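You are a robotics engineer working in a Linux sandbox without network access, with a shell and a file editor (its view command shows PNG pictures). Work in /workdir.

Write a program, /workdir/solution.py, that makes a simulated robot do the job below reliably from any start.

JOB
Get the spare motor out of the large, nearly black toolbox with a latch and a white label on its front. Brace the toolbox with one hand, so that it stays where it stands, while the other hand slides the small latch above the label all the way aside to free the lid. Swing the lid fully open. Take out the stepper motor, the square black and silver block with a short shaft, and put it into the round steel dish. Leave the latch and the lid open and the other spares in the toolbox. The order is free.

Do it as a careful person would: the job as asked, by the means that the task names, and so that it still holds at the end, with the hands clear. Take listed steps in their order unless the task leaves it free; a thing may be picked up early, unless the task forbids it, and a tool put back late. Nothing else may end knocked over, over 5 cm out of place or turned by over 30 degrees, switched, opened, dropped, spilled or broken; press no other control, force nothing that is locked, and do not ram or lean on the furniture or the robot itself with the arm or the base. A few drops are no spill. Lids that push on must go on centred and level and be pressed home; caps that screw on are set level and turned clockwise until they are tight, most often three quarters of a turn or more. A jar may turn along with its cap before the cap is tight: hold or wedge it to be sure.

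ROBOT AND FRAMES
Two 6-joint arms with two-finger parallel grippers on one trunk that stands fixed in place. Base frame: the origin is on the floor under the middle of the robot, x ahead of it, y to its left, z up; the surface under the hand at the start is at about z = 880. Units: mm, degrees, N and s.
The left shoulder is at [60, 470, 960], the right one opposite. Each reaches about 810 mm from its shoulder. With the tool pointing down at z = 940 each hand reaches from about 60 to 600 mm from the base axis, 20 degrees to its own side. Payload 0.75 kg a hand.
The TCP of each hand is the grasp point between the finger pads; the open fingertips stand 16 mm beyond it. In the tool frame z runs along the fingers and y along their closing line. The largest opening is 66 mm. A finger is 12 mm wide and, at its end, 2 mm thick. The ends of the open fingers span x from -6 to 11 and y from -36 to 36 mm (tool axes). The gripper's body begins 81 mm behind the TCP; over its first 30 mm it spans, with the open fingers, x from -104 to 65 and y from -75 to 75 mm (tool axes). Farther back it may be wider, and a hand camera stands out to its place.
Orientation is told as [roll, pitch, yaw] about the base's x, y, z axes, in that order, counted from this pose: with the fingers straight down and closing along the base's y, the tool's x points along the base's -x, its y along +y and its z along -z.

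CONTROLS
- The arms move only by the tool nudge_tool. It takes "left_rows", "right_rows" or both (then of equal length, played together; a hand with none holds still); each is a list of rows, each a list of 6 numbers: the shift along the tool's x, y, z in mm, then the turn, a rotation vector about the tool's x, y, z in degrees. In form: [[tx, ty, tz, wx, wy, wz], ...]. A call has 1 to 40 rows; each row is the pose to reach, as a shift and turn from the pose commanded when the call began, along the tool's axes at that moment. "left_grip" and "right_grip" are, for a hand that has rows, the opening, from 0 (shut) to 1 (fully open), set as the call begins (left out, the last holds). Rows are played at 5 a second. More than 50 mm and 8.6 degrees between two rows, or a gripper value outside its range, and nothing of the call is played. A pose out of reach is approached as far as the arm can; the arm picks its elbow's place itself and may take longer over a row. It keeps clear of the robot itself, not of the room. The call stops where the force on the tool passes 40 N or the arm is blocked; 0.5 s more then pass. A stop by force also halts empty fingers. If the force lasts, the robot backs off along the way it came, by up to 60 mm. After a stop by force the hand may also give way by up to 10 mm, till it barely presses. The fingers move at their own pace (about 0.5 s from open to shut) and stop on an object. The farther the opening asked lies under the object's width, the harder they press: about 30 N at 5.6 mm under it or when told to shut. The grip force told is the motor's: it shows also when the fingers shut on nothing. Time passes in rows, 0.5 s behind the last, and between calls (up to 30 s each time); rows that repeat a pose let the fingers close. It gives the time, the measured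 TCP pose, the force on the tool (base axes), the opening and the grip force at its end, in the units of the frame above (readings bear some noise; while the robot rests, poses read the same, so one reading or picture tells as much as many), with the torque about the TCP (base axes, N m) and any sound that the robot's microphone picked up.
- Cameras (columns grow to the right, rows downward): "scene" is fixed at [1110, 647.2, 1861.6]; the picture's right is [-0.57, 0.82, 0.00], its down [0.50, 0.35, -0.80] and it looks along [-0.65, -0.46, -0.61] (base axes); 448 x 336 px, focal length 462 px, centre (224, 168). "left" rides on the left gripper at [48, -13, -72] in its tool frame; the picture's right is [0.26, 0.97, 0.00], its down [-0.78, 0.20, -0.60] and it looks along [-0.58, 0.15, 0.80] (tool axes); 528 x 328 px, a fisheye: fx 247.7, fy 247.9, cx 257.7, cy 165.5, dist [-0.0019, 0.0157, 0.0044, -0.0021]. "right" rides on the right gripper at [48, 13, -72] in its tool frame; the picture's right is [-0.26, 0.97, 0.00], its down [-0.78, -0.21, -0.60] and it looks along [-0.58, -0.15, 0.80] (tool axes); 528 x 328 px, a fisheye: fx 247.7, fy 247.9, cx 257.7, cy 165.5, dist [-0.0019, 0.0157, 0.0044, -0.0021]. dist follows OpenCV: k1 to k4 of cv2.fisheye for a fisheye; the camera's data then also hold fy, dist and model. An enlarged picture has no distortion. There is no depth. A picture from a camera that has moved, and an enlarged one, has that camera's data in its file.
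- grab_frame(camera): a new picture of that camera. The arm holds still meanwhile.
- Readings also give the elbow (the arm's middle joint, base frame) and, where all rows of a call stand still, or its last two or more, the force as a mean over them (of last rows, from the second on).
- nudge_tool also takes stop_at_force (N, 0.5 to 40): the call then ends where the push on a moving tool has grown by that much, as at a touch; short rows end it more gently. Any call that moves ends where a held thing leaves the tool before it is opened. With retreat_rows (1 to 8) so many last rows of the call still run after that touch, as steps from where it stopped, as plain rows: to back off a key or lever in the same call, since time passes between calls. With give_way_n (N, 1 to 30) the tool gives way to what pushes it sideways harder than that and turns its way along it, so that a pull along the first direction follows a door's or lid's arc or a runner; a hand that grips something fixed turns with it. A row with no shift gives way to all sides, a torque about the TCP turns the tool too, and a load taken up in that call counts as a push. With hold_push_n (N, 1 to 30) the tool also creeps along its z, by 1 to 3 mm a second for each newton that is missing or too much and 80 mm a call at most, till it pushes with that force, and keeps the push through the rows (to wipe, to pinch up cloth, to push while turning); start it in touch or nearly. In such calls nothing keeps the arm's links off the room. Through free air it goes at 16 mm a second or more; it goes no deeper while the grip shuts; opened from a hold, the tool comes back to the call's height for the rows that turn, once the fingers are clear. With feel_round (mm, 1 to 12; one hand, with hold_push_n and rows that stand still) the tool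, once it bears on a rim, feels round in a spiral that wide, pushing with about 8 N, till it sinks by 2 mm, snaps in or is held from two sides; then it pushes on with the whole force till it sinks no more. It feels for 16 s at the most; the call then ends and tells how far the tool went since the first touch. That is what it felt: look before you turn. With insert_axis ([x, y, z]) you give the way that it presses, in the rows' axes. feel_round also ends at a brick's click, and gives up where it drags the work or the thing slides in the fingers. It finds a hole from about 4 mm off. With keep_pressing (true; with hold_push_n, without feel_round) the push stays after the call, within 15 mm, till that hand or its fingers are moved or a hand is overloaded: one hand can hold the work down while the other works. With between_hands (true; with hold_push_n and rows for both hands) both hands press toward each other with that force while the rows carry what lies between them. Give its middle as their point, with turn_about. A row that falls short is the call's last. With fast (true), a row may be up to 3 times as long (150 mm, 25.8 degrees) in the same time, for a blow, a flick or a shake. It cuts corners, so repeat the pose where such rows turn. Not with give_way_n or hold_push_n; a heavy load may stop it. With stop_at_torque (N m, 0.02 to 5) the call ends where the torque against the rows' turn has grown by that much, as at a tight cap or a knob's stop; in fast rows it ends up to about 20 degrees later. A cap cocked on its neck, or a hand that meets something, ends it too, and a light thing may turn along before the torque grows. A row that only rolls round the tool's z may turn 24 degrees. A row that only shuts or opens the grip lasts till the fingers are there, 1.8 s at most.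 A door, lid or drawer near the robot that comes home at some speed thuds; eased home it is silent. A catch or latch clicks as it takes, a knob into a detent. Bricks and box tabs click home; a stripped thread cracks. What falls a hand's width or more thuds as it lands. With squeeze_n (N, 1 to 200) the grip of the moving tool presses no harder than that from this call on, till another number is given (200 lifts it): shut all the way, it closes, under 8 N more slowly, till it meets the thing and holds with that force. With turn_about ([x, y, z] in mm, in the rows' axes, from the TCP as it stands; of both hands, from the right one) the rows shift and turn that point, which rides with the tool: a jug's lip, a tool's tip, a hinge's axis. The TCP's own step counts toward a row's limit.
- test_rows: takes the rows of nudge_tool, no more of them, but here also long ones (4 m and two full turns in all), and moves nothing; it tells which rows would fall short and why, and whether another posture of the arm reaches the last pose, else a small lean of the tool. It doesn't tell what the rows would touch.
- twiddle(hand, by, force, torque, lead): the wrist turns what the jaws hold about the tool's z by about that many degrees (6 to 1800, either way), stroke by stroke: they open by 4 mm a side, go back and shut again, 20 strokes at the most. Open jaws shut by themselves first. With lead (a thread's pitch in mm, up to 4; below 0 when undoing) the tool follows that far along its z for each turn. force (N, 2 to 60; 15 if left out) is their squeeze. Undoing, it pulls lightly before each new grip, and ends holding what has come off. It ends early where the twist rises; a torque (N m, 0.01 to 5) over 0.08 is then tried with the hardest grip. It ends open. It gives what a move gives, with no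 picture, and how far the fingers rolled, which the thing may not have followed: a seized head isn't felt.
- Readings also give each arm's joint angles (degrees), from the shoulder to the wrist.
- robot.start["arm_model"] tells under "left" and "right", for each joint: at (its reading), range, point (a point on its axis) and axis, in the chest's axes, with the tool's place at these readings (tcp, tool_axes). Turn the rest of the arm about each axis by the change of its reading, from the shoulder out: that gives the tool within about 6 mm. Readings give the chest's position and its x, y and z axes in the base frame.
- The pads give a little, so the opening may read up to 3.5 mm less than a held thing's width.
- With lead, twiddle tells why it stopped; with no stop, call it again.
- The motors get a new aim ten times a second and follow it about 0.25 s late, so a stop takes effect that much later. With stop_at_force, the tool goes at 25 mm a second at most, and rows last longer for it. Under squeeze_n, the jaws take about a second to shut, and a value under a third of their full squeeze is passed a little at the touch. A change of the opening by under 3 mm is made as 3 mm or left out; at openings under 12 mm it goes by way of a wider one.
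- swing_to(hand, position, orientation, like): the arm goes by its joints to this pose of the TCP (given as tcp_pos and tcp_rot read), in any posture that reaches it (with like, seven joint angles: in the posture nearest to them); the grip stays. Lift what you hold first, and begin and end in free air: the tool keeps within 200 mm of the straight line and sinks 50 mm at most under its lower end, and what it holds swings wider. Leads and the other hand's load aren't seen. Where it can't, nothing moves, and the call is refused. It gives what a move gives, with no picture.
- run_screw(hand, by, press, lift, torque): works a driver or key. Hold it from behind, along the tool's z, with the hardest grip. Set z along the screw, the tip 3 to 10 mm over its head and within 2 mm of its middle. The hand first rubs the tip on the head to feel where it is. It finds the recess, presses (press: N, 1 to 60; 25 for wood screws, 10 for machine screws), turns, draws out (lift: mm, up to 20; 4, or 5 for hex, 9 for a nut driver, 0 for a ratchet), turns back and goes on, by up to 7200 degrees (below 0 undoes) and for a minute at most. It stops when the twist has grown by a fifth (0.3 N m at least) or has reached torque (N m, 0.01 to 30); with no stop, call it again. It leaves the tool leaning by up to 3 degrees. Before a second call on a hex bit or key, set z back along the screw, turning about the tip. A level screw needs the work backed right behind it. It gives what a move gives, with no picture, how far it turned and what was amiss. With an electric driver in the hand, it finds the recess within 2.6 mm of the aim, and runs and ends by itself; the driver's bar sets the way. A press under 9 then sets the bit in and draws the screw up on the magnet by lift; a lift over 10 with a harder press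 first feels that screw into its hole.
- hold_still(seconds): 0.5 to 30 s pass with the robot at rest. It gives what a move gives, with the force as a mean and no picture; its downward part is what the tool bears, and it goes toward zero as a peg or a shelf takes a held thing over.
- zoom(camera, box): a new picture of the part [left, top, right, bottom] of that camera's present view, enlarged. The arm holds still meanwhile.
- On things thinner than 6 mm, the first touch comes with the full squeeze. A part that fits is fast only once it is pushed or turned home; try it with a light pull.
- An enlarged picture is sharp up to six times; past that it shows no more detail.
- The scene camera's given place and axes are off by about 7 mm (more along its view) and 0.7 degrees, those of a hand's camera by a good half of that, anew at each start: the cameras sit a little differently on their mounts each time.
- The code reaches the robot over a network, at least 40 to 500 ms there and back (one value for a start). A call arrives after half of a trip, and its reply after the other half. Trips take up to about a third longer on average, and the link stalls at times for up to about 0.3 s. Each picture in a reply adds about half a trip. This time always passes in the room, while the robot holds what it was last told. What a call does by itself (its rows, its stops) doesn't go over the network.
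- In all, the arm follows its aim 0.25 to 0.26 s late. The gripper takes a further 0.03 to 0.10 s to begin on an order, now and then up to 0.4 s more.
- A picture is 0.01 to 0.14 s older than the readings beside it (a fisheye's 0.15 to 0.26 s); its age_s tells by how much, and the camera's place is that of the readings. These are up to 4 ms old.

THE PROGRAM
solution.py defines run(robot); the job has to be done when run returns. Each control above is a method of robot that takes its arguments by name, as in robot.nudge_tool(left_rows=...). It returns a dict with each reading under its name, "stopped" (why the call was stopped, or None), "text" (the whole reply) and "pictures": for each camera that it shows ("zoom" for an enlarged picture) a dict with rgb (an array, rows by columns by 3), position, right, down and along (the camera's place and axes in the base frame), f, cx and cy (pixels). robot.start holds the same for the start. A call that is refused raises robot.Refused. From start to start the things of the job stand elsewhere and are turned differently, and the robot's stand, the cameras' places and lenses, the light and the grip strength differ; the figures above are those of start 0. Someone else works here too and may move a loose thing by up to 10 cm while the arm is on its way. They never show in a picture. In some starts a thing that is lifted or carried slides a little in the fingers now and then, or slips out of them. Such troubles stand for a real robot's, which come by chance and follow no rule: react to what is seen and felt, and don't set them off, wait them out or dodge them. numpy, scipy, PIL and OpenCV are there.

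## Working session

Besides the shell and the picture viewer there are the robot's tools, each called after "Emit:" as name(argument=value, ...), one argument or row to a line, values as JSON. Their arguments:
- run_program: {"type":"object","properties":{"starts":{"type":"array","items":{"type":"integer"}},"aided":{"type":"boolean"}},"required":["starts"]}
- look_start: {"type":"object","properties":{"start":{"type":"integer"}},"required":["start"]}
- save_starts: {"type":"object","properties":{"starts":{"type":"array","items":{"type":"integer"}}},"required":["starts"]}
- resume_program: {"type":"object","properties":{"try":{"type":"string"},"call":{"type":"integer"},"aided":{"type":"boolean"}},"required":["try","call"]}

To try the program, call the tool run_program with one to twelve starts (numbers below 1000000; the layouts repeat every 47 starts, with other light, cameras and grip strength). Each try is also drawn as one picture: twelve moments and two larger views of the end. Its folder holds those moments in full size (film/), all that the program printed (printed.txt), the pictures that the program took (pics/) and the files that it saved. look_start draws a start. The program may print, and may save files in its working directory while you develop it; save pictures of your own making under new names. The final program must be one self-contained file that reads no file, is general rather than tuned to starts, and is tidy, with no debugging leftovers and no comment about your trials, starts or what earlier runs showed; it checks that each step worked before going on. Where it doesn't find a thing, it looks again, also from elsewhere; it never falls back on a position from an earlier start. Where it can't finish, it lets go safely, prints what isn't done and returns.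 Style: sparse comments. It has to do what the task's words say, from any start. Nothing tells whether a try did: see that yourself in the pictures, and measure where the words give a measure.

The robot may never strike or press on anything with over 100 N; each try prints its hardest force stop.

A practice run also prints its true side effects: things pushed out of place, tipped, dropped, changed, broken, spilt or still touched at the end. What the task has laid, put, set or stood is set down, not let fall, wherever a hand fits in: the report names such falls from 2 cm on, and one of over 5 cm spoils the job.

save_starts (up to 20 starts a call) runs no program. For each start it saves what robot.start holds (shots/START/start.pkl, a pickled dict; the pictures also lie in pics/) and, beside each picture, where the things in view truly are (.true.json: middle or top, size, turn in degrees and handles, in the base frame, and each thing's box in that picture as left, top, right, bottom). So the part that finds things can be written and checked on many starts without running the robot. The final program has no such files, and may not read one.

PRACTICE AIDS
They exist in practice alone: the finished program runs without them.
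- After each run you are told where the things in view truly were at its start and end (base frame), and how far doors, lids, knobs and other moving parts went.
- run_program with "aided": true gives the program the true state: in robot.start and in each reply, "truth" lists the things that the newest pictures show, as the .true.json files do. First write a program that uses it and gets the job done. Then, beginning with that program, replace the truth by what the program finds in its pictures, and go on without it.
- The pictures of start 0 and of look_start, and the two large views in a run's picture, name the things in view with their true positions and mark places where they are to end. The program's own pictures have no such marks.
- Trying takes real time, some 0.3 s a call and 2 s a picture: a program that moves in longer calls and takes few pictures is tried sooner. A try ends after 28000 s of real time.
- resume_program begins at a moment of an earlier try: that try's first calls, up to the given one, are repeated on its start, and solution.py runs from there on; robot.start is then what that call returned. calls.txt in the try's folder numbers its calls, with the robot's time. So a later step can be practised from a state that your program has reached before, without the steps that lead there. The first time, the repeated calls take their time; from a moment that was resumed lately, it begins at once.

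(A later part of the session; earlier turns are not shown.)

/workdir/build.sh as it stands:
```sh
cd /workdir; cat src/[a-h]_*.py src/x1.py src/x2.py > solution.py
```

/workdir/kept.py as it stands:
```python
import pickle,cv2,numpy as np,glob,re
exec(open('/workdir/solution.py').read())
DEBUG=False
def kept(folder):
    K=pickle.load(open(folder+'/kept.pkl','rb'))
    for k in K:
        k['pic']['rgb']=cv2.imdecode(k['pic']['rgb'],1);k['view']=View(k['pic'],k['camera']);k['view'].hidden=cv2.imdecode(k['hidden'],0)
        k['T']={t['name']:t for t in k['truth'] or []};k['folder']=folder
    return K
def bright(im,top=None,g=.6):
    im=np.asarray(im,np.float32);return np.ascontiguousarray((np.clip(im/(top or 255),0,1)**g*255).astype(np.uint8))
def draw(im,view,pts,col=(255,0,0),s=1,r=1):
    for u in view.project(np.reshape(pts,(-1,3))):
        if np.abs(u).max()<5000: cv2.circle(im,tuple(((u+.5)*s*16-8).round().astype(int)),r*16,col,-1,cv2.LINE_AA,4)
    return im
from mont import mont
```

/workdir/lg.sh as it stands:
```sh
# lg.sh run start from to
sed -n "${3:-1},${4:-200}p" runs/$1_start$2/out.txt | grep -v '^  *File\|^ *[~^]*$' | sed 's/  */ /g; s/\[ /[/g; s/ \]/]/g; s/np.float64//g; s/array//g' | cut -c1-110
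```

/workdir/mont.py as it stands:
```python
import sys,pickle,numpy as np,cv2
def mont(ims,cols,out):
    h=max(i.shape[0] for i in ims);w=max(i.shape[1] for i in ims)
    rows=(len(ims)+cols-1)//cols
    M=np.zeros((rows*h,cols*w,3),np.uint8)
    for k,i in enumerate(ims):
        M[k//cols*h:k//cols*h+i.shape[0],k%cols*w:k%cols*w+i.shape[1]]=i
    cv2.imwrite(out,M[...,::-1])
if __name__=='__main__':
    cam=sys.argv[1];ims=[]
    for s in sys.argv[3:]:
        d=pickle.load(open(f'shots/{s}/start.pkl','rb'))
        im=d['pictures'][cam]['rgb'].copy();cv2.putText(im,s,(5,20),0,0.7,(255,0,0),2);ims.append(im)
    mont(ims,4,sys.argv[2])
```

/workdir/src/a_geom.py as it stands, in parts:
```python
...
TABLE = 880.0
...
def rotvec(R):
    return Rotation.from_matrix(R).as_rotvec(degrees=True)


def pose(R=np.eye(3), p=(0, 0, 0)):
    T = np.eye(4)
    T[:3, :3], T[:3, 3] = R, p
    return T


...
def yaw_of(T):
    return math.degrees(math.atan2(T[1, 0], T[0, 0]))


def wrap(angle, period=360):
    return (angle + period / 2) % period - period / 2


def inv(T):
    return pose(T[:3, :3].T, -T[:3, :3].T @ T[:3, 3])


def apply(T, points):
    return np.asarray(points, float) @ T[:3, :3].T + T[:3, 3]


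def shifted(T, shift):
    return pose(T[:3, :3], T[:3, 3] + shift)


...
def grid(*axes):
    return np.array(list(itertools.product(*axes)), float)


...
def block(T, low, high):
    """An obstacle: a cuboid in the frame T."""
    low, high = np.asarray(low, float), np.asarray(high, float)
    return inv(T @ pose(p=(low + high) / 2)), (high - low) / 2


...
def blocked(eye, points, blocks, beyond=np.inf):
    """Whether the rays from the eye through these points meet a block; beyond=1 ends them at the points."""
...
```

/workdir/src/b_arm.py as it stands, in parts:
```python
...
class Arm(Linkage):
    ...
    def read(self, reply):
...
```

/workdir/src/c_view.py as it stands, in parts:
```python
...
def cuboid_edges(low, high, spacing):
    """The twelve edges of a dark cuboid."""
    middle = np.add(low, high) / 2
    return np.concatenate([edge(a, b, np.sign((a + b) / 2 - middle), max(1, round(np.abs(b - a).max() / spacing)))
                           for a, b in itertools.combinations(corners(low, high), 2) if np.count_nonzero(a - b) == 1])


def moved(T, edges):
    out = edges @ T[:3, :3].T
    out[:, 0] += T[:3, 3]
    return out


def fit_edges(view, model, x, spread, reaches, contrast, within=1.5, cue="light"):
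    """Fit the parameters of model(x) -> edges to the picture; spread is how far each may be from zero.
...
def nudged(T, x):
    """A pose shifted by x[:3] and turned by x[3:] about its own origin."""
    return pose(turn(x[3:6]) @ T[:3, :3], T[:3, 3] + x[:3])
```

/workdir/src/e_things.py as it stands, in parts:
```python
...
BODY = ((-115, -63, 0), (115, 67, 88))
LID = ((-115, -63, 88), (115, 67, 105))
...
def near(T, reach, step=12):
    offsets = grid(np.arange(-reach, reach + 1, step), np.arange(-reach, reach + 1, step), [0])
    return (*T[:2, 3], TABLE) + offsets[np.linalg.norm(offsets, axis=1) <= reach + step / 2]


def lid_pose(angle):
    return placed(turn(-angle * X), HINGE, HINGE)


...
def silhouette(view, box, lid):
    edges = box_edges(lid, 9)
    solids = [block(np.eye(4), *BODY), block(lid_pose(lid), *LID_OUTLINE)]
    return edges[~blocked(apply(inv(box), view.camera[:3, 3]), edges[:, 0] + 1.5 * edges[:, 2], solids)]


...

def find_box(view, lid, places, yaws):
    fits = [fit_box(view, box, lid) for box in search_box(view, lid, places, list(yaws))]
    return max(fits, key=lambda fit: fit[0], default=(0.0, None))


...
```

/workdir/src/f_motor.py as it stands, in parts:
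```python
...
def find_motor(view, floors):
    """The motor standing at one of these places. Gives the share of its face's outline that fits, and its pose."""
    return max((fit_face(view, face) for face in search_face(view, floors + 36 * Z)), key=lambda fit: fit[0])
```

Emit:
run_program(
  starts=[12,42,0],
  aided=true,
)

```text
start 12: the program ran to its end; ended at 254 s after 137 calls; force stops 0; side effects: none; picture: runs/022_start12/film.png
truly, at the start (base frame, mm): spares case middle [351.0, -22.0, 924.0], turned -87.0 degrees; spares case latch middle [280.0, -26.0, 965.0], slid to 0.0 (shut 0.0, open 26.0); spares case lid middle [353.0, -22.0, 977.0], turned to -0.0 degrees (shut 0.0, open 96.0); steel parts dish middle [356.0, 328.0, 901.0], turned 97.0 degrees; frame corner middle [534.0, 300.0, 889.0], turned -90.0 degrees; glass wash jar middle [590.0, 470.0, 925.0], turned -90.0 degrees; wire brush middle [590.0, 690.0, 900.0], turned -87.0 degrees
truly, at the end (base frame, mm): spares case middle [350.0, -24.0, 924.0], turned -87.0 degrees; spares case latch middle [281.0, -54.0, 965.0], slid to 26.0 (shut 0.0, open 26.0); spares case lid middle [436.0, -19.0, 1034.0], turned to 96.0 degrees (shut 0.0, open 96.0); stepper motor middle [373.0, 329.0, 923.0], turned -19.0 degrees; steel parts dish middle [356.0, 328.0, 901.0], turned 97.0 degrees; frame corner screw middle [503.0, 322.0, 902.0], turned to 0.0 degrees (shut 0.0, open 1440.0); frame corner middle [534.0, 300.0, 889.0], turned -90.0 degrees; belt idler middle [384.0, 68.0, 887.0], turned -87.0 degrees; glass wash jar middle [590.0, 470.0, 925.0], turned -90.0 degrees; belt idler middle [386.0, 33.0, 887.0], turned -87.0 degrees; small blower housing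 middle [328.0, 6.0, 888.0], turned -95.0 degrees; belt idler middle [386.0, 1.0, 887.0], turned -87.0 degrees
truly, parts that move: spares case latch slides from 0 (shut) to 26 (open) mm: 0 at the start, 0 to 26 on the way, 26 at the end; spares case lid turns from 0 (shut) to 96 (open) degrees: -0 at the start, -0 to 96 on the way, 96 at the end; frame corner screw turns from 0 (shut) to 1440 (open) degrees: 0 at the start, 0 to 0 on the way, 0 at the end; filament dryer dial turns from 0 (shut) to 180 (open) degrees: 0 at the start, 0 to 0 on the way, 0 at the end
ok

start 42: the program ran to its end; ended at 264 s after 159 calls; force stops 0; side effects: none; picture: runs/022_start42/film.png
truly, at the start (base frame, mm): spares case middle [419.0, -28.0, 924.0], turned -154.0 degrees; spares case latch middle [388.0, 36.0, 965.0], slid to 0.0 (shut 0.0, open 26.0); spares case lid middle [420.0, -30.0, 977.0], turned to -0.0 degrees (shut 0.0, open 96.0); steel parts dish middle [490.0, 182.0, 901.0], turned 89.0 degrees
truly, at the end (base frame, mm): spares case middle [419.0, -27.0, 924.0], turned -153.0 degrees; spares case lid middle [458.0, -104.0, 1034.0], turned to 96.0 degrees (shut 0.0, open 96.0); stepper motor middle [492.0, 182.0, 923.0], turned -41.0 degrees; steel parts dish middle [490.0, 182.0, 901.0], turned 89.0 degrees; small blower housing middle [437.0, 5.0, 888.0], turned -161.0 degrees; belt idler middle [486.0, -37.0, 887.0], turned -153.0 degrees; belt idler middle [456.0, -50.0, 887.0], turned -153.0 degrees; glass wash jar middle [640.0, 420.0, 925.0], turned -90.0 degrees; frame corner middle [765.0, 250.0, 889.0], turned -90.0 degrees; filament dryer dial middle [854.0, 280.0, 923.0], turned to 0.0 degrees (shut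 0.0, open 180.0)
truly, parts that move: spares case latch slides from 0 (shut) to 26 (open) mm: 0 at the start, 0 to 26 on the way, 26 at the end; spares case lid turns from 0 (shut) to 96 (open) degrees: -0 at the start, -0 to 96 on the way, 96 at the end; frame corner screw turns from 0 (shut) to 1440 (open) degrees: -0 at the start, -0 to -0 on the way, -0 at the end; filament dryer dial turns from 0 (shut) to 180 (open) degrees: 0 at the start, 0 to 0 on the way, 0 at the end
ok

start 0: the program ran to its end; ended at 141 s after 93 calls; force stops 0; side effects: none; picture: runs/022_start0/film.png
truly, at the start (base frame, mm): spares case middle [454.0, -78.0, 924.0], turned -74.0 degrees; spares case latch middle [386.0, -98.0, 965.0], slid to 0.0 (shut 0.0, open 26.0); spares case lid middle [456.0, -77.0, 977.0], turned to -0.0 degrees (shut 0.0, open 96.0); steel parts dish middle [320.0, 214.0, 901.0], turned -56.0 degrees; glass wash jar middle [540.0, 520.0, 925.0], turned -90.0 degrees; frame corner middle [551.0, 289.0, 889.0], turned -90.0 degrees; wire brush middle [540.0, 740.0, 900.0], turned -87.0 degrees
truly, at the end (base frame, mm): spares case middle [454.0, -77.0, 924.0], turned -75.0 degrees; spares case latch middle [392.0, -121.0, 965.0], slid to 26.0 (shut 0.0, open 26.0); spares case lid middle [537.0, -55.0, 1034.0], turned to 96.0 degrees (shut 0.0, open 96.0); stepper motor middle [412.0, -3.0, 912.0], turned -69.0 degrees; steel parts dish middle [320.0, 214.0, 901.0], turned -56.0 degrees; belt idler middle [468.0, 20.0, 887.0], turned -75.0 degrees; belt idler middle [477.0, -14.0, 887.0], turned -75.0 degrees; belt idler middle [483.0, -46.0, 887.0], turned -75.0 degrees; small blower housing middle [425.0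, -53.0, 888.0], turned -83.0 degrees; orange test cube middle [725.0, 85.0, 890.0], turned -40.0 degrees; blue test cube middle [722.0, -2.0, 890.0], turned -90.0 degrees; frame corner middle [551.0, 289.0, 889.0], turned -90.0 degrees; white test cube middle [738.0, 40.0, 890.0], turned -65.0 degrees; braided cable middle [784.0, -167.0, 931.0]; power bank middle [782.0, -152.0, 904.0], turned -90.0 degrees; filament dryer cord middle [809.0, 191.0, 891.0]
truly, parts that move: spares case latch slides from 0 (shut) to 26 (open) mm: 0 at the start, 0 to 26 on the way, 26 at the end; spares case lid turns from 0 (shut) to 96 (open) degrees: -0 at the start, -0 to 96 on the way, 96 at the end; frame corner screw turns from 0 (shut) to 1440 (open) degrees: -0 at the start, -0 to -0 on the way, -0 at the end; side camera turns from -40 (shut) to 40 (open) degrees: -0 at the start, -0 to -0 on the way, -0 at the end
Failed('found no way to take the motor')
```

```bash
cd /workdir; sh lg.sh 022 42 | grep -v "settle\|touch\|sight\|^ dish [rl]\|calib" | awk '!/^ latch \[/ || NR%3==0'; echo ------; sh lg.sh 022 0 | sed -n '/survey2/,$p' | grep -v "settle\|touch"
```

```text
== survey
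 label -0.8 1
SURVEY box err [-1. 18.] 0 dish [14. 17.] lid 0 -0.0
plan to the latch 0.6
plan to brace the toolbox 1.2
== latch
latch left (71, 37, 0) brace [215. 56. 0.] [102 -42 105]
 anchor left [2.8 20.7 -2.] [-2.1 -0.4 1.5] 21 3
 outline 0.73
 anchor right [-4.9 18.6 -8.6] [0.1 2.1 -1.6] 21 3
 anchor left [-2.2 1. 2.9] [0.3 -0.1 0.7] 22 3
 bear 21 [1.6 5.1 20.4] [-0.1 -0.2 -0.2]
 anchor left [0.6 -4.1 1.2] [0.4 0. 0.5] 18 3
 offset 0.25
== latched
 latch start [-14.7 -68.1 78.3] -0.2 2.27
 latch [-9.8 -67.6 79.2] 0.8 [13. -9. -5.] brace 0.0 0.0 21 21
 latch [-9.3 -68.3 79.] 5.3 [20. -10. -4.] brace 0.5 2.9 21 17
 latch [-8.1 -68.3 79.2] 9.5 [-2. 13. 2.] brace 1.1 5.4 21 19
 latch [0.8 -68.6 79.2] 10.8 [23. -4. -4.] brace 1.2 6.5 21 20
 latch [13.6 -68.6 79.2] 10.6 [24. -6. -5.] brace 1.2 6.5 21 20
 latch [18.9 -68.8 79.4] 14.0 [24. -4. -3.] brace 1.6 8.1 21 23
 anchor left [2.8 1.6 -1.4] [-0.2 0.2 -1.7] 20 2
 offset 26.0
== latched
plan to the lid's lip 1.1
== lid
lid left (82, 20, -90) -48
 anchor left [2.6 4.4 -4.3] [0.6 0.3 -0.3] 25 1
 anchor left [-0.3 0.6 1.5] [0.5 0.5 -0.] 25 1
 lid end [-49.1 -47. 89.1]
== survey2
 label 0.7 2
SURVEY box err [5. -26.] 0 dish [14. 16.] lid 96 96.0
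== inside
plan to get a view 3.7
 outline 0.66
 anchor right [4. -25. 1.3] [-1. 2.3 -0.1] 25 3
 motor 0.98 [-80.9 -23.1 47.7] 6
plan to take the motor 11.4
== pick
pick right 16.0 (28, 55, -8) 5.8
 outline 0.75
 anchor right [-0.1 -8.1 -1.6] [0.4 -0.2 -1.9] 33 3
 motor 0.94 [-74.1 -21.6 46.7] 6
 shift [7.5 5.7 -7.7]
 motor 0.95 [-85. -23.9 36.9] 6
 shift [-1.2 -1.3 2.1]
 at grasp [-0.8 1.1 1.]
 width 4.3
== put
plan to set the motor down inf
plan to set the motor down 10.7
put (39, 40, 0) [360. 152. 939.]
 down [1. 0.5 0.2] 4.3
== check
plan to get a view 1.1
 motor 0.98 [-69.3 -238.5 42.1] 9
plan to take the motor 1.0
== pick
pick left 22.0 (-131, 85, 0) 40.5
 motor 0.98 [-70.3 -240.8 38.3] 9
 shift [1.9 -1.7 -2.3]
 motor 0.98 [-70.5 -236.9 34.6] 9
 shift [-0.2 1.7 1.4]
 at grasp [-0.3 -0.4 0.5]
 width 4.3
== put
plan to set the motor down 0.0
 dish 0.79 [-12. -12. -2.]
plan to set the motor down 0.0
put (-33, 85, 0) [493. 185. 937.]
 down [1.4 -1.8 9.8] 4.3
== check
plan to get a view 1.1
 motor 0.98 [-170.4 -182.1 51.9] 22
------
== survey2
 sight right 0.7 0 (([468., -79., 857.]), -76)
 sight left 0.65 96 (([454., -97., 896.]), -76)
 label 0.7 2
 dish right 0.84 [337. 207. 873.]
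 dish left 0.58 [325. 200. 876.]
SURVEY box err [3. -2.] -1 dish [11. -10.] lid 0 96.0
== inside
plan to get a view 2.0
 outline 0.87
 anchor left [7. 6. 4.2] [-0.2 -0.1 -1.] 10 1
 motor 0.98 [-83. -20.8 52.6] 6
plan to take the motor inf
Traceback (most recent call last):
<run_path>.Failed: found no way to take the motor
```

```bash
cd /workdir && cat > t4.py <<'E'
exec(open('kept.py').read())
ims=[]
for s,sel in ((42,('inside',0)),(42,('pick',0)),(42,('pick',2)),(0,('survey2',2)),(42,('put',0)),(42,('check',1))):
    K=[k for k in kept('runs/022_start%d'%s) if k['stage']==sel[0]];k=K[sel[1]];v=k['view'];a=bright(v.rgb);a[v.hidden>0]//=2
    if len(ims) in (0,1,3):
        q,b=find_box(v,96,near(k['box'],60,10),yaw_of(k['box'])+np.arange(-12,13,4));print(q);draw(a,v,apply(b,silhouette(v,b,96)[:,0]))
    ims.append(cv2.resize(a,(420,420*a.shape[0]//a.shape[1]),interpolation=cv2.INTER_AREA))
mont(ims,3,'v/a.png')
E
python3 t4.py
```

```text
0.6580937972768534
0.7462686567164178
0.7995846313603323
```

View /workdir/v/a.png

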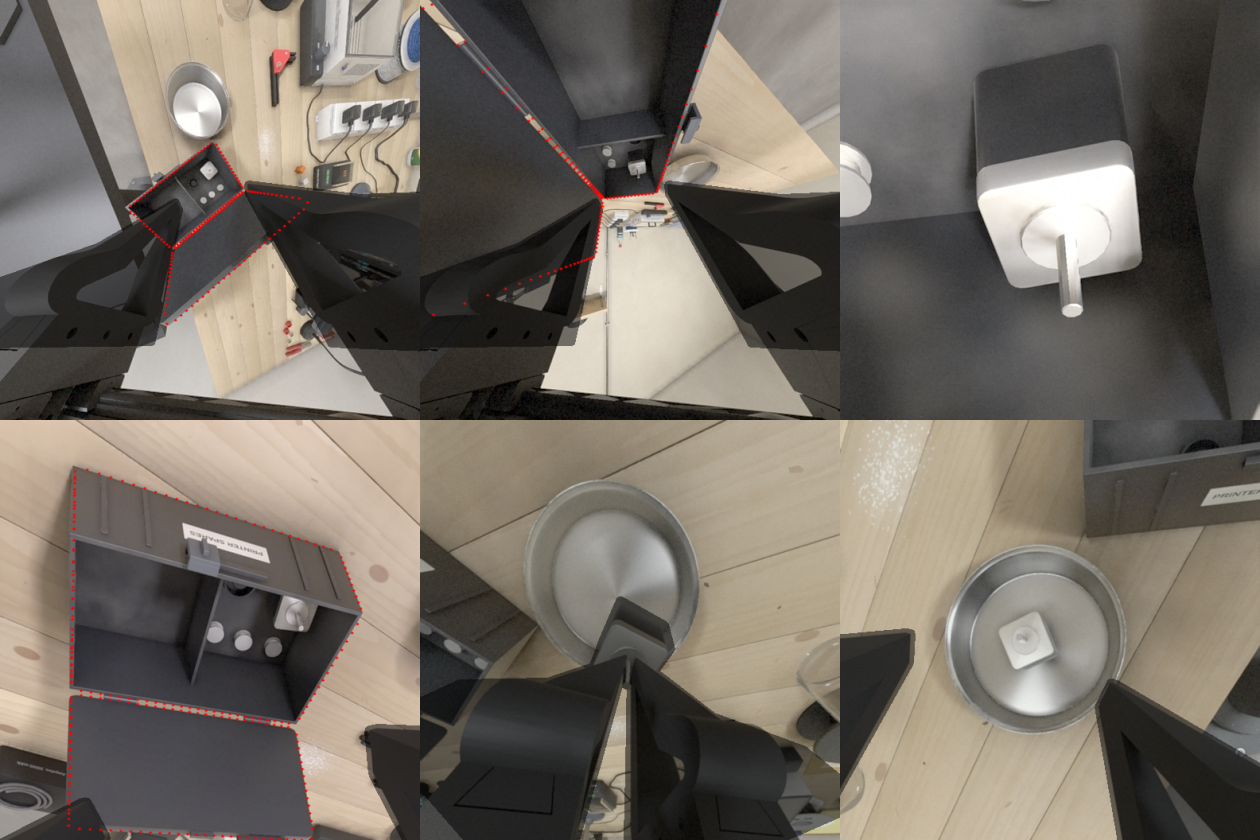

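```bash
cd /workdir && cat > ed.py <<'E'
def sub(f,a,b,n=1):
    s=open(f).read();assert a in s,(f,a);open(f,'w').write(s.replace(a,b) if n==0 else s.replace(a,b,n))
def between(f,a,b,new):
    s=open(f).read();i=s.index(a);k=s.index(b,i) if b else len(s);open(f,'w').write(s[:i]+new+s[k:])
E
python3 - <<'E'
exec(open('ed.py').read())
sub('src/e_things.py','def find_box(','''def fit_body(view, box, lid, pivot):
    """Fit the outline of the open toolbox's body, given the true height of a point in it."""
    start, x, scale = pose(box[:3, :3], pivot), np.zeros(6), view.scale(pivot)
    solids, edges = [block(box, *BODY), block(box @ lid_pose(lid), *LID)], moved(box, cuboid_edges(*BODY, 4))
    clear = [~blocked(view.camera[:3, 3], edges[:, 0] + d * edges[:, 2], solids) for d in (1.5, 7)]
    edges = moved(inv(start), edges[clear[0] & clear[1]])
    x, shown, good = fit_edges(view, lambda x: moved(nudged(start, x), edges), x, [12, 12, 0.05, 0.12, 0.12, 4],
                               scale * np.array([13, 9, 5, 3, 2]), 0.18, max(1.5, 1.5 * scale), "glow")
    return good.sum() / (shown.sum() + 8), nudged(start, x) @ inv(start) @ box


def find_box(''')
E
sh build.sh; cat > t10.py <<'E'
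exec(open('kept.py').read())
np.set_printoptions(suppress=True,precision=1)
ims=[]
for f,st,i in (('022_start12','inside',1),('022_start42','inside',1),('022_start0','inside',1),('015_start21','inside',0),('015_start46','inside',0),('022_start42','pick',1),('022_start12','pick',1)):
    k=[k for k in kept('runs/'+f) if k['stage']==st][i];v=k['view'];box=k['box']
    q,m=find_motor(v,apply(box,grid(np.arange(-110,-10,3),np.arange(-55,55,3),[3])))
    sh=(TABLE+39-m[2,3])*Z;v.camera=shifted(v.camera,sh);m=shifted(m,sh)
    q2,b=fit_body(v,box,96,m[:3,3]);print(f,st,round(q,2),round(q2,2),sh[2].round(1),apply(inv(box),m[:3,3]),apply(inv(b),m[:3,3]),round(wrap(yaw_of(m)-yaw_of(b),90),1),rotvec(b[:3,:3]@box[:3,:3].T))
    a=bright(v.rgb);a[v.hidden>0]//=2;draw(a,v,apply(b,cuboid_edges(*BODY,8)[:,0]));ims.append(cv2.resize(a,(330,330),interpolation=cv2.INTER_AREA))
mont(ims,4,'v/a.png')
E
python3 t10.py
```

```text
022_start12 inside 0.98 0.87 -6.9 [-83.  -23.2  39. ] [-84.1 -21.6  39. ] 6.2 [ 0.   0.  -0.2]
022_start42 inside 0.98 0.87 -8.7 [-80.9 -23.1  39. ] [-84.4 -24.2  39. ] 6.0 [-0.1 -0.   0.1]
022_start0 inside 0.98 0.87 -13.5 [-83.  -20.8  39. ] [-82.2 -21.8  39. ] 6.1 [ 0.1  0.  -0.1]
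015_start21 inside 0.98 0.72 -8.0 [-78.3 -16.   39. ] [-84.9 -20.9  39. ] 5.3 [-0.  0.  3.]
015_start46 inside 0.98 0.59 1.5 [-81.5 -27.   39. ] [-82.2 -30.7  39. ] 6.2 [-0.   0.   3.2]
022_start42 pick 0.94 0.75 -7.7 [-74.1 -21.6  39. ] [-86.4 -22.5  39. ] 6.8 [-0.1 -0.  -0.9]
022_start12 pick 0.94 0.63 -5.7 [-86.6 -24.5  39. ] [-100.1  -25.1   39. ] 6.0 [-0.  -0.   0.3]
```

View /workdir/v/a.png

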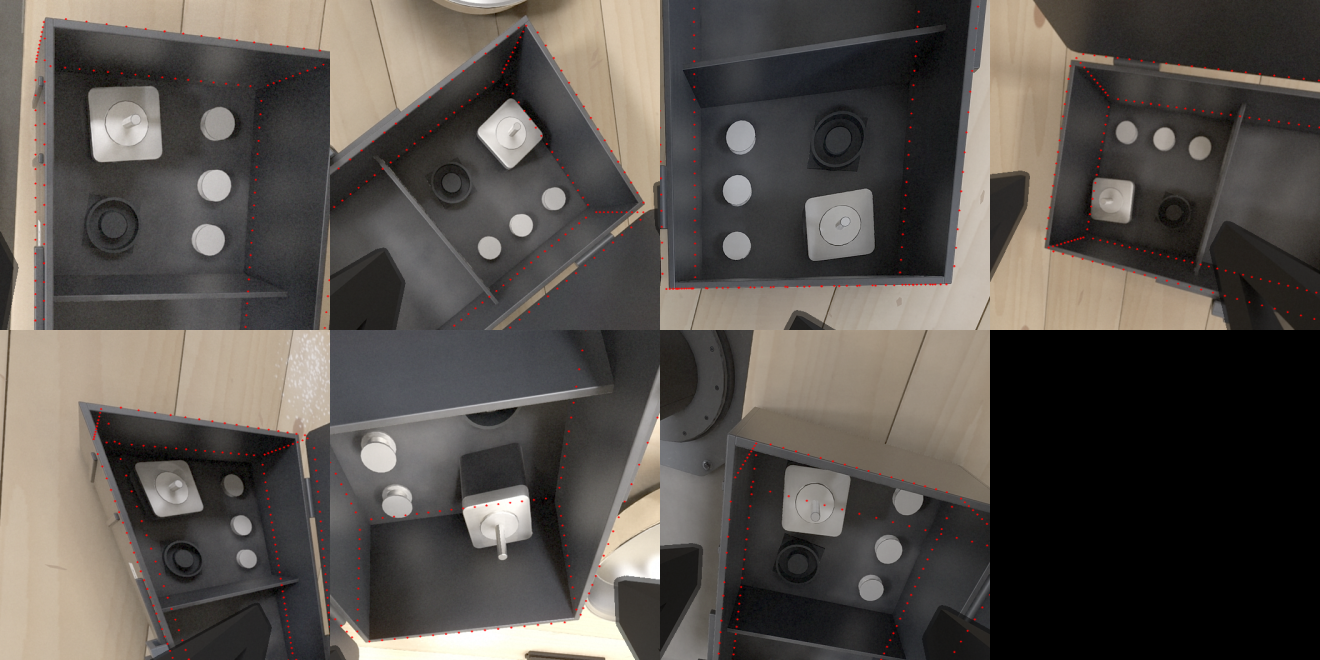

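```bash
cd /workdir && wc -l src/*.py && cat build.sh && cat src/a_geom.py src/b_arm.py
```

```text
  125 src/a_geom.py
  232 src/b_arm.py
  183 src/c_view.py
  153 src/d_hand.py
  180 src/e_things.py
   39 src/f_motor.py
  418 src/g_job.py
  234 src/h_fetch.py
   18 src/x1.py
   30 src/x2.py
   28 src/y1.py
 1640 total
cd /workdir; cat src/[a-h]_*.py src/x1.py src/x2.py > solution.py
"""Open the toolbox and put its stepper motor into the steel dish. Units: mm, degrees, N."""
import contextlib
import functools
import itertools
import math

import cv2
import numpy as np
from scipy.optimize import least_squares
from scipy.spatial.transform import Rotation

TABLE = 880.0
X, Y, Z = np.eye(3)


class Failed(Exception):
    pass


class Stopped(Failed):
    pass


# ---------------------------------------------------------------- geometry

def unit(v):
    v = np.asarray(v, float)
    return v / np.linalg.norm(v, axis=-1, keepdims=True)


def turn(rotvec):
    return cv2.Rodrigues(np.radians(np.asarray(rotvec, float)))[0]


def rotvec(R):
    return Rotation.from_matrix(R).as_rotvec(degrees=True)


def pose(R=np.eye(3), p=(0, 0, 0)):
    T = np.eye(4)
    T[:3, :3], T[:3, 3] = R, p
    return T


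def flat_pose(x, y, yaw, z=TABLE):
    return pose(turn(yaw * Z), (x, y, z))


def yaw_of(T):
    return math.degrees(math.atan2(T[1, 0], T[0, 0]))


def wrap(angle, period=360):
    return (angle + period / 2) % period - period / 2


def inv(T):
    return pose(T[:3, :3].T, -T[:3, :3].T @ T[:3, 3])


def apply(T, points):
    return np.asarray(points, float) @ T[:3, :3].T + T[:3, 3]


def shifted(T, shift):
    return pose(T[:3, :3], T[:3, 3] + shift)


def blend(A, B, t):
    R = turn(t * rotvec(B[:3, :3] @ A[:3, :3].T)) @ A[:3, :3]
    return pose(R, (1 - t) * A[:3, 3] + t * B[:3, 3])


def gap(A, B):
    return np.linalg.norm(A[:3, 3] - B[:3, 3]), np.linalg.norm(rotvec(A[:3, :3].T @ B[:3, :3]))


def heading(azimuth):
    return np.array([math.cos(math.radians(azimuth)), math.sin(math.radians(azimuth)), 0.0])


def aimed(azimuth, dip, roll=0.0):
    """Tool axes for fingers that point along an azimuth, dipped below level; at roll 0 they close level."""
    return turn(azimuth * Z) @ turn((90 + dip) * Y) @ turn(roll * Z)


def placed(R, tool_point, at):
    return pose(R, np.asarray(at, float) - R @ tool_point)


def grid(*axes):
    return np.array(list(itertools.product(*axes)), float)


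def corners(low, high):
    return grid(*zip(low, high))


def block(T, low, high):
    """An obstacle: a cuboid in the frame T."""
    low, high = np.asarray(low, float), np.asarray(high, float)
    return inv(T @ pose(p=(low + high) / 2)), (high - low) / 2


def grown(blocks, by):
    return [(frame, half + by) for frame, half in blocks]


def distances(points, blocks):
    least = np.full(len(points), np.inf)
    for frame, half in blocks:
        d = np.abs(apply(frame, points)) - half
        least = np.minimum(least, np.linalg.norm(np.maximum(d, 0), axis=1) + np.minimum(d.max(1), 0))
    return least


def blocked(eye, points, blocks, beyond=np.inf):
    """Whether the rays from the eye through these points meet a block; beyond=1 ends them at the points."""
    hit = np.zeros(len(points), bool)
    for frame, half in blocks:
        start = apply(frame, eye)
        way = apply(frame, points) - start + 1e-9
        ends = np.stack([(-half - start) / way, (half - start) / way])
        hit |= np.maximum(ends.min(0).max(1), 0) < np.minimum(ends.max(0).min(1), beyond)
    return hit

# ---------------------------------------------------------------- arms

UPPER_ARM, UPPER_BEND, FOREARM, HAND = math.hypot(60, 300), math.atan2(60, 300), 300.0, 200.0
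JOINT_LOW = np.array([-175, -104, 2, -175, -105, -175.0])
JOINT_HIGH = np.array([175, 70, 178, 175, 126, 175.0])
FRICTION = np.array([0.16, 1.05, 0.46, 0.18, 0.27, 0.18])
STIFFNESS = np.array([2.8, 3.8, 6.5, 0.9, 1.8, 0.15])  # N m a degree
READ_FRICTION = np.array([0.55, 0.7, 3.8])  # N m
WOBBLE = np.array([0.15, 0.3, 0.2, 0.3, 0.3, 0.4])
TOOL_DOWN = np.diag([-1.0, 1.0, -1.0])
OPEN = 66.0


def rot_z(a):
    c, s = math.cos(a), math.sin(a)
    return np.array([[c, -s, 0], [s, c, 0], [0, 0, 1]])


def rot_y(a):
    c, s = math.cos(a), math.sin(a)
    return np.array([[c, 0, s], [0, 1, 0], [-s, 0, c]])


def awkward(q):
    """Cost of a posture: near a joint's limit, a stretched elbow or a straight wrist."""
    if q is None:
        return math.inf
    room = np.minimum(q - JOINT_LOW, JOINT_HIGH - q).min()
    if room < 6 or q[2] < 26 or q[4] < 11:
        return math.inf
    return sum(max(0.0, over) ** 2 for over in ((20 - room) / 10, (58 - q[2]) / 14, (35 - q[4]) / 12, (abs(q[3]) - 110) / 40))


class Linkage:
    """Kinematics of one arm; side is 1 for the right arm and -1 for its mirror image."""

    def __init__(self, side):
        self.side = side
        self.shoulder = np.array([60.0, -470.0 * side, 960.0])

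    def links(self, q):
        q = np.radians(q)
        waist = rot_z(self.side * q[0])
        elbow = self.shoulder + UPPER_ARM * (waist @ rot_y(q[1] + UPPER_BEND))[:, 2]
        fore = waist @ rot_y(q[1] + q[2])
        wrist = elbow + FOREARM * fore[:, 2]
        R = fore @ rot_z(self.side * q[3]) @ rot_y(q[4]) @ rot_z(self.side * q[5])
        return elbow, wrist, pose(R, wrist + HAND * R[:, 2])

    def fk(self, q):
        return self.links(q)[2]

    def ik(self, T, near=None):
        """Joint angles for a tool pose, elbow up, or None where it is too far."""
        w = T[:3, 3] - HAND * T[:3, 2] - self.shoulder
        c = (w @ w - UPPER_ARM ** 2 - FOREARM ** 2) / (2 * UPPER_ARM * FOREARM)
        if abs(c) > 1:
            return None
        waist, bend = math.atan2(w[1], w[0]), math.acos(c)
        lean = math.atan2(math.hypot(w[0], w[1]), w[2]) - math.atan2(FOREARM * math.sin(bend), UPPER_ARM + FOREARM * c)
        M = (rot_z(waist) @ rot_y(lean + bend)).T @ T[:3, :3]
        pitch = math.acos(max(-1, min(1, M[2, 2])))
        both = [np.degrees([self.side * waist, lean - UPPER_BEND, bend + UPPER_BEND,
                            self.side * math.atan2(k * M[1, 2], k * M[0, 2]), k * pitch,
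                            self.side * math.atan2(k * M[2, 1], -k * M[2, 0])]) for k in (1, -1)]
        return both[0] if near is None else min(both, key=lambda q: np.abs(wrap(q - near)[3:5]).sum())

    def bearing(self, point):
        return math.degrees(math.atan2(point[1] - self.shoulder[1], point[0] - self.shoulder[0]))

    def sag(self, q):
        """How far each joint hangs from its command, friction aside."""
        elbow, wrist, T = self.links(q)
        out = heading(self.side * q[0])
        e, w, t = (out @ (p - self.shoulder) / 1000 for p in (elbow, wrist, T[:3, 3]))
        return np.array([0, 3.6 * e + 1.2 * (t - w) + 0.82, 0.3, 0, 0.7 * (t - w), 0])

    def levers(self, q, point):
        """Metres that this point of the tool moves for a radian of each joint."""
        at = apply(self.fk(q), point)
        return np.array([apply(self.fk(q + d), point) - at for d in 0.01 * np.eye(6)]) / math.radians(0.01) / 1000

    def give(self, q, point):
        """Degrees that each joint gives way for a newton at this point of the tool."""
        return self.levers(q, point) / STIFFNESS[:, None]

    def drag(self, q, direction):
        """The push that friction adds to the force reading while the tool moves this way."""
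        levers = self.levers(q, np.zeros(3))[:3]
        return np.linalg.solve(levers, READ_FRICTION * np.sign(np.linalg.solve(levers.T, direction)))


class Arm(Linkage):
    """One arm, steered in true coordinates, with its sag and joint friction allowed for."""

    def __init__(self, robot, name):
        super().__init__(1 if name == "right" else -1)
        self.robot, self.name = robot, name
        self.bias, self.friction, self.lead = np.zeros(6), FRICTION.copy(), np.zeros(6)
        self.error_shift, self.error_turn = np.zeros(3), np.eye(3)
        self.read(robot.start)
        self.aim = self.reading
        self.opening = OPEN

    def read(self, reply):
        R = Rotation.from_euler("xyz", reply[self.name + "_tcp_rot"], degrees=True).as_matrix() @ TOOL_DOWN
        self.reading = pose(R, reply[self.name + "_tcp_pos"])
        joints = np.delete(np.array(reply[self.name + "_joint angles"], float), 2)
        q = self.ik(self.reading, joints)
        self.q = joints if q is None or np.abs(q - joints).max() > 3 else q
        self.width = reply[self.name + "_width"]
        self.force = np.array(reply[self.name + "_ft_force"], float)

    @property
    def tool(self):
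        return self.as_true(self.reading)

    def locate(self, tool):
        """Take the tool's true pose from a picture."""
        self.error_shift = tool[:3, 3] - self.reading[:3, 3]
        self.error_turn = tool[:3, :3] @ self.reading[:3, :3].T

    def as_true(self, T):
        return pose(self.error_turn @ T[:3, :3], T[:3, 3] + self.error_shift)

    def as_read(self, T):
        return pose(self.error_turn.T @ T[:3, :3], T[:3, 3] - self.error_shift)

    def posture(self, T):
        return self.ik(self.as_read(T))

    def effort(self, poses):
        return max(awkward(self.posture(T)) for T in poses)

    def eased(self, T, pivot):
        """The pose, leant back toward the shoulder about a point as far as the arm needs."""
        axis = np.cross(heading(self.bearing(pivot)), Z)
        leant = {angle: placed(turn(angle * axis), pivot, pivot) @ T for angle in range(0, 41, 4)}
        return leant[min(leant, key=lambda angle: self.effort([leant[angle]]) + (angle / 9) ** 2)]

    def felt(self, point, direction):
        """How hard this point of the tool pushes along a direction, from how far the joints are held back."""
        held = wrap(self.ik(self.aim, self.q) - self.q) + self.sag(self.q) - self.bias - self.lead * self.friction
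        give = self.give(self.q, point) @ direction / WOBBLE
        return give @ (held / WOBBLE) / (give @ give)

    def play(self, aims, **options):
        """Send commanded poses as rows."""
        for first in range(0, len(aims), 40):
            part = aims[first:first + 40]
            steps = [inv(self.aim) @ T for T in part]
            rows = [[float(v) for v in (*S[:3, 3], *rotvec(S[:3, :3]))] for S in steps]
            reply = self.robot.nudge_tool(**{self.name + "_rows": rows, self.name + "_grip": self.opening / OPEN}, **options)
            self.read(reply)
            self.aim = part[-1]
            if DEBUG: log(self, reply)
            if reply["stopped"]:
                self.aim = self.reading
                raise Stopped(reply["stopped"])

    def send(self, path):
        """Command these joint positions, one a row where a row can take it."""
        aims, last = [], self.aim
        for q in path:
            T = self.fk(np.clip(q, np.maximum(JOINT_LOW, [-180, -180, 17, -180, -180, -180]) + 1, JOINT_HIGH - 1))
            far, angle = gap(last, T)
            n = int(max(far / 48, angle / 8.2)) + 1
            aims += [blend(last, T, (k + 1) / n) for k in range(n)]
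            last = T
        self.play(aims)

    def hold(self, q, load=0):
        self.lead = np.zeros(6)
        self.send([q - self.sag(q) + self.bias + load] * 2)

    def drive(self, path, load=None):
        """Follow joint positions, leading each joint by its friction.
        In touch with something, a load is given; in free air, the miss at the end corrects the model."""
        led, first = [], self.q
        for before, q in zip([first, *path], path):
            self.lead = np.clip(self.lead + (q - before) / 0.06, -1, 1)
            led.append(q - self.sag(q) + self.lead * self.friction + self.bias + (0 if load is None else load))
        self.send(led)
        if load is None:
            miss = np.clip(path[-1] - self.q, -1, 1)
            telling = (np.abs(self.lead) == 1) & ((miss * self.lead > 0) | ((self.q - first) * self.lead > 0.1))
            self.bias = np.clip(self.bias + 0.5 * miss * telling, -2, 2)
            self.friction = np.clip(self.friction + 0.2 * miss * telling * self.lead, 0.5 * FRICTION, 1.5 * FRICTION)

    def line(self, targets, pace):
        """Joint positions along straight lines through true poses; pace is mm a row."""
        path, last, q = [], self.reading, self.q
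        for target in targets:
            target = self.as_read(target)
            far, angle = gap(last, target)
            n = int(max(far / pace, angle / min(6.0, pace / 2))) + 1
            for k in range(n):
                q = self.ik(blend(last, target, (k + 1) / n), q)
                if q is None or (q < JOINT_LOW).any() or (q > JOINT_HIGH).any():
                    raise Failed(f"the {self.name} hand cannot reach")
                path.append(q)
            last = target
        return path

    def move(self, *targets, pace=15.0, load=None):
        self.drive(self.line(targets, pace), load)

    def settle(self, target, within=1.5, pace=15.0):
        """Move through free air, and correct until the reading is on the target."""
        for _ in range(4):
            self.move(target, pace=pace)
            if DEBUG: print('   settle', (self.tool - target)[:3, 3].round(1))
            if gap(self.tool, target)[0] < within:
                break

    def touch_down(self, target, spare):
        """Sink in short steps, from above the target to at most so far below it, until something bears the tool."""
        self.move(shifted(target, 24 * Z))
        self.move(shifted(target, 12 * Z), pace=6)
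        heights = [self.tool[2, 3]]
        for rise in np.arange(8, -spare - 8, -4):
            self.move(shifted(target, rise * Z), pace=5, load=0)
            heights.append(self.tool[2, 3])
            if DEBUG: print('   touch', rise, (self.tool - target)[:3, 3].round(1))
            if len(heights) > 2 and heights[-3] - heights[-1] < 3 and heights[-1] - target[2, 3] - rise > 5:
                return True
        return False

    def grip(self, opening, rows=3, **options):
        self.opening = opening
        self.play([self.aim] * rows, **options)
```

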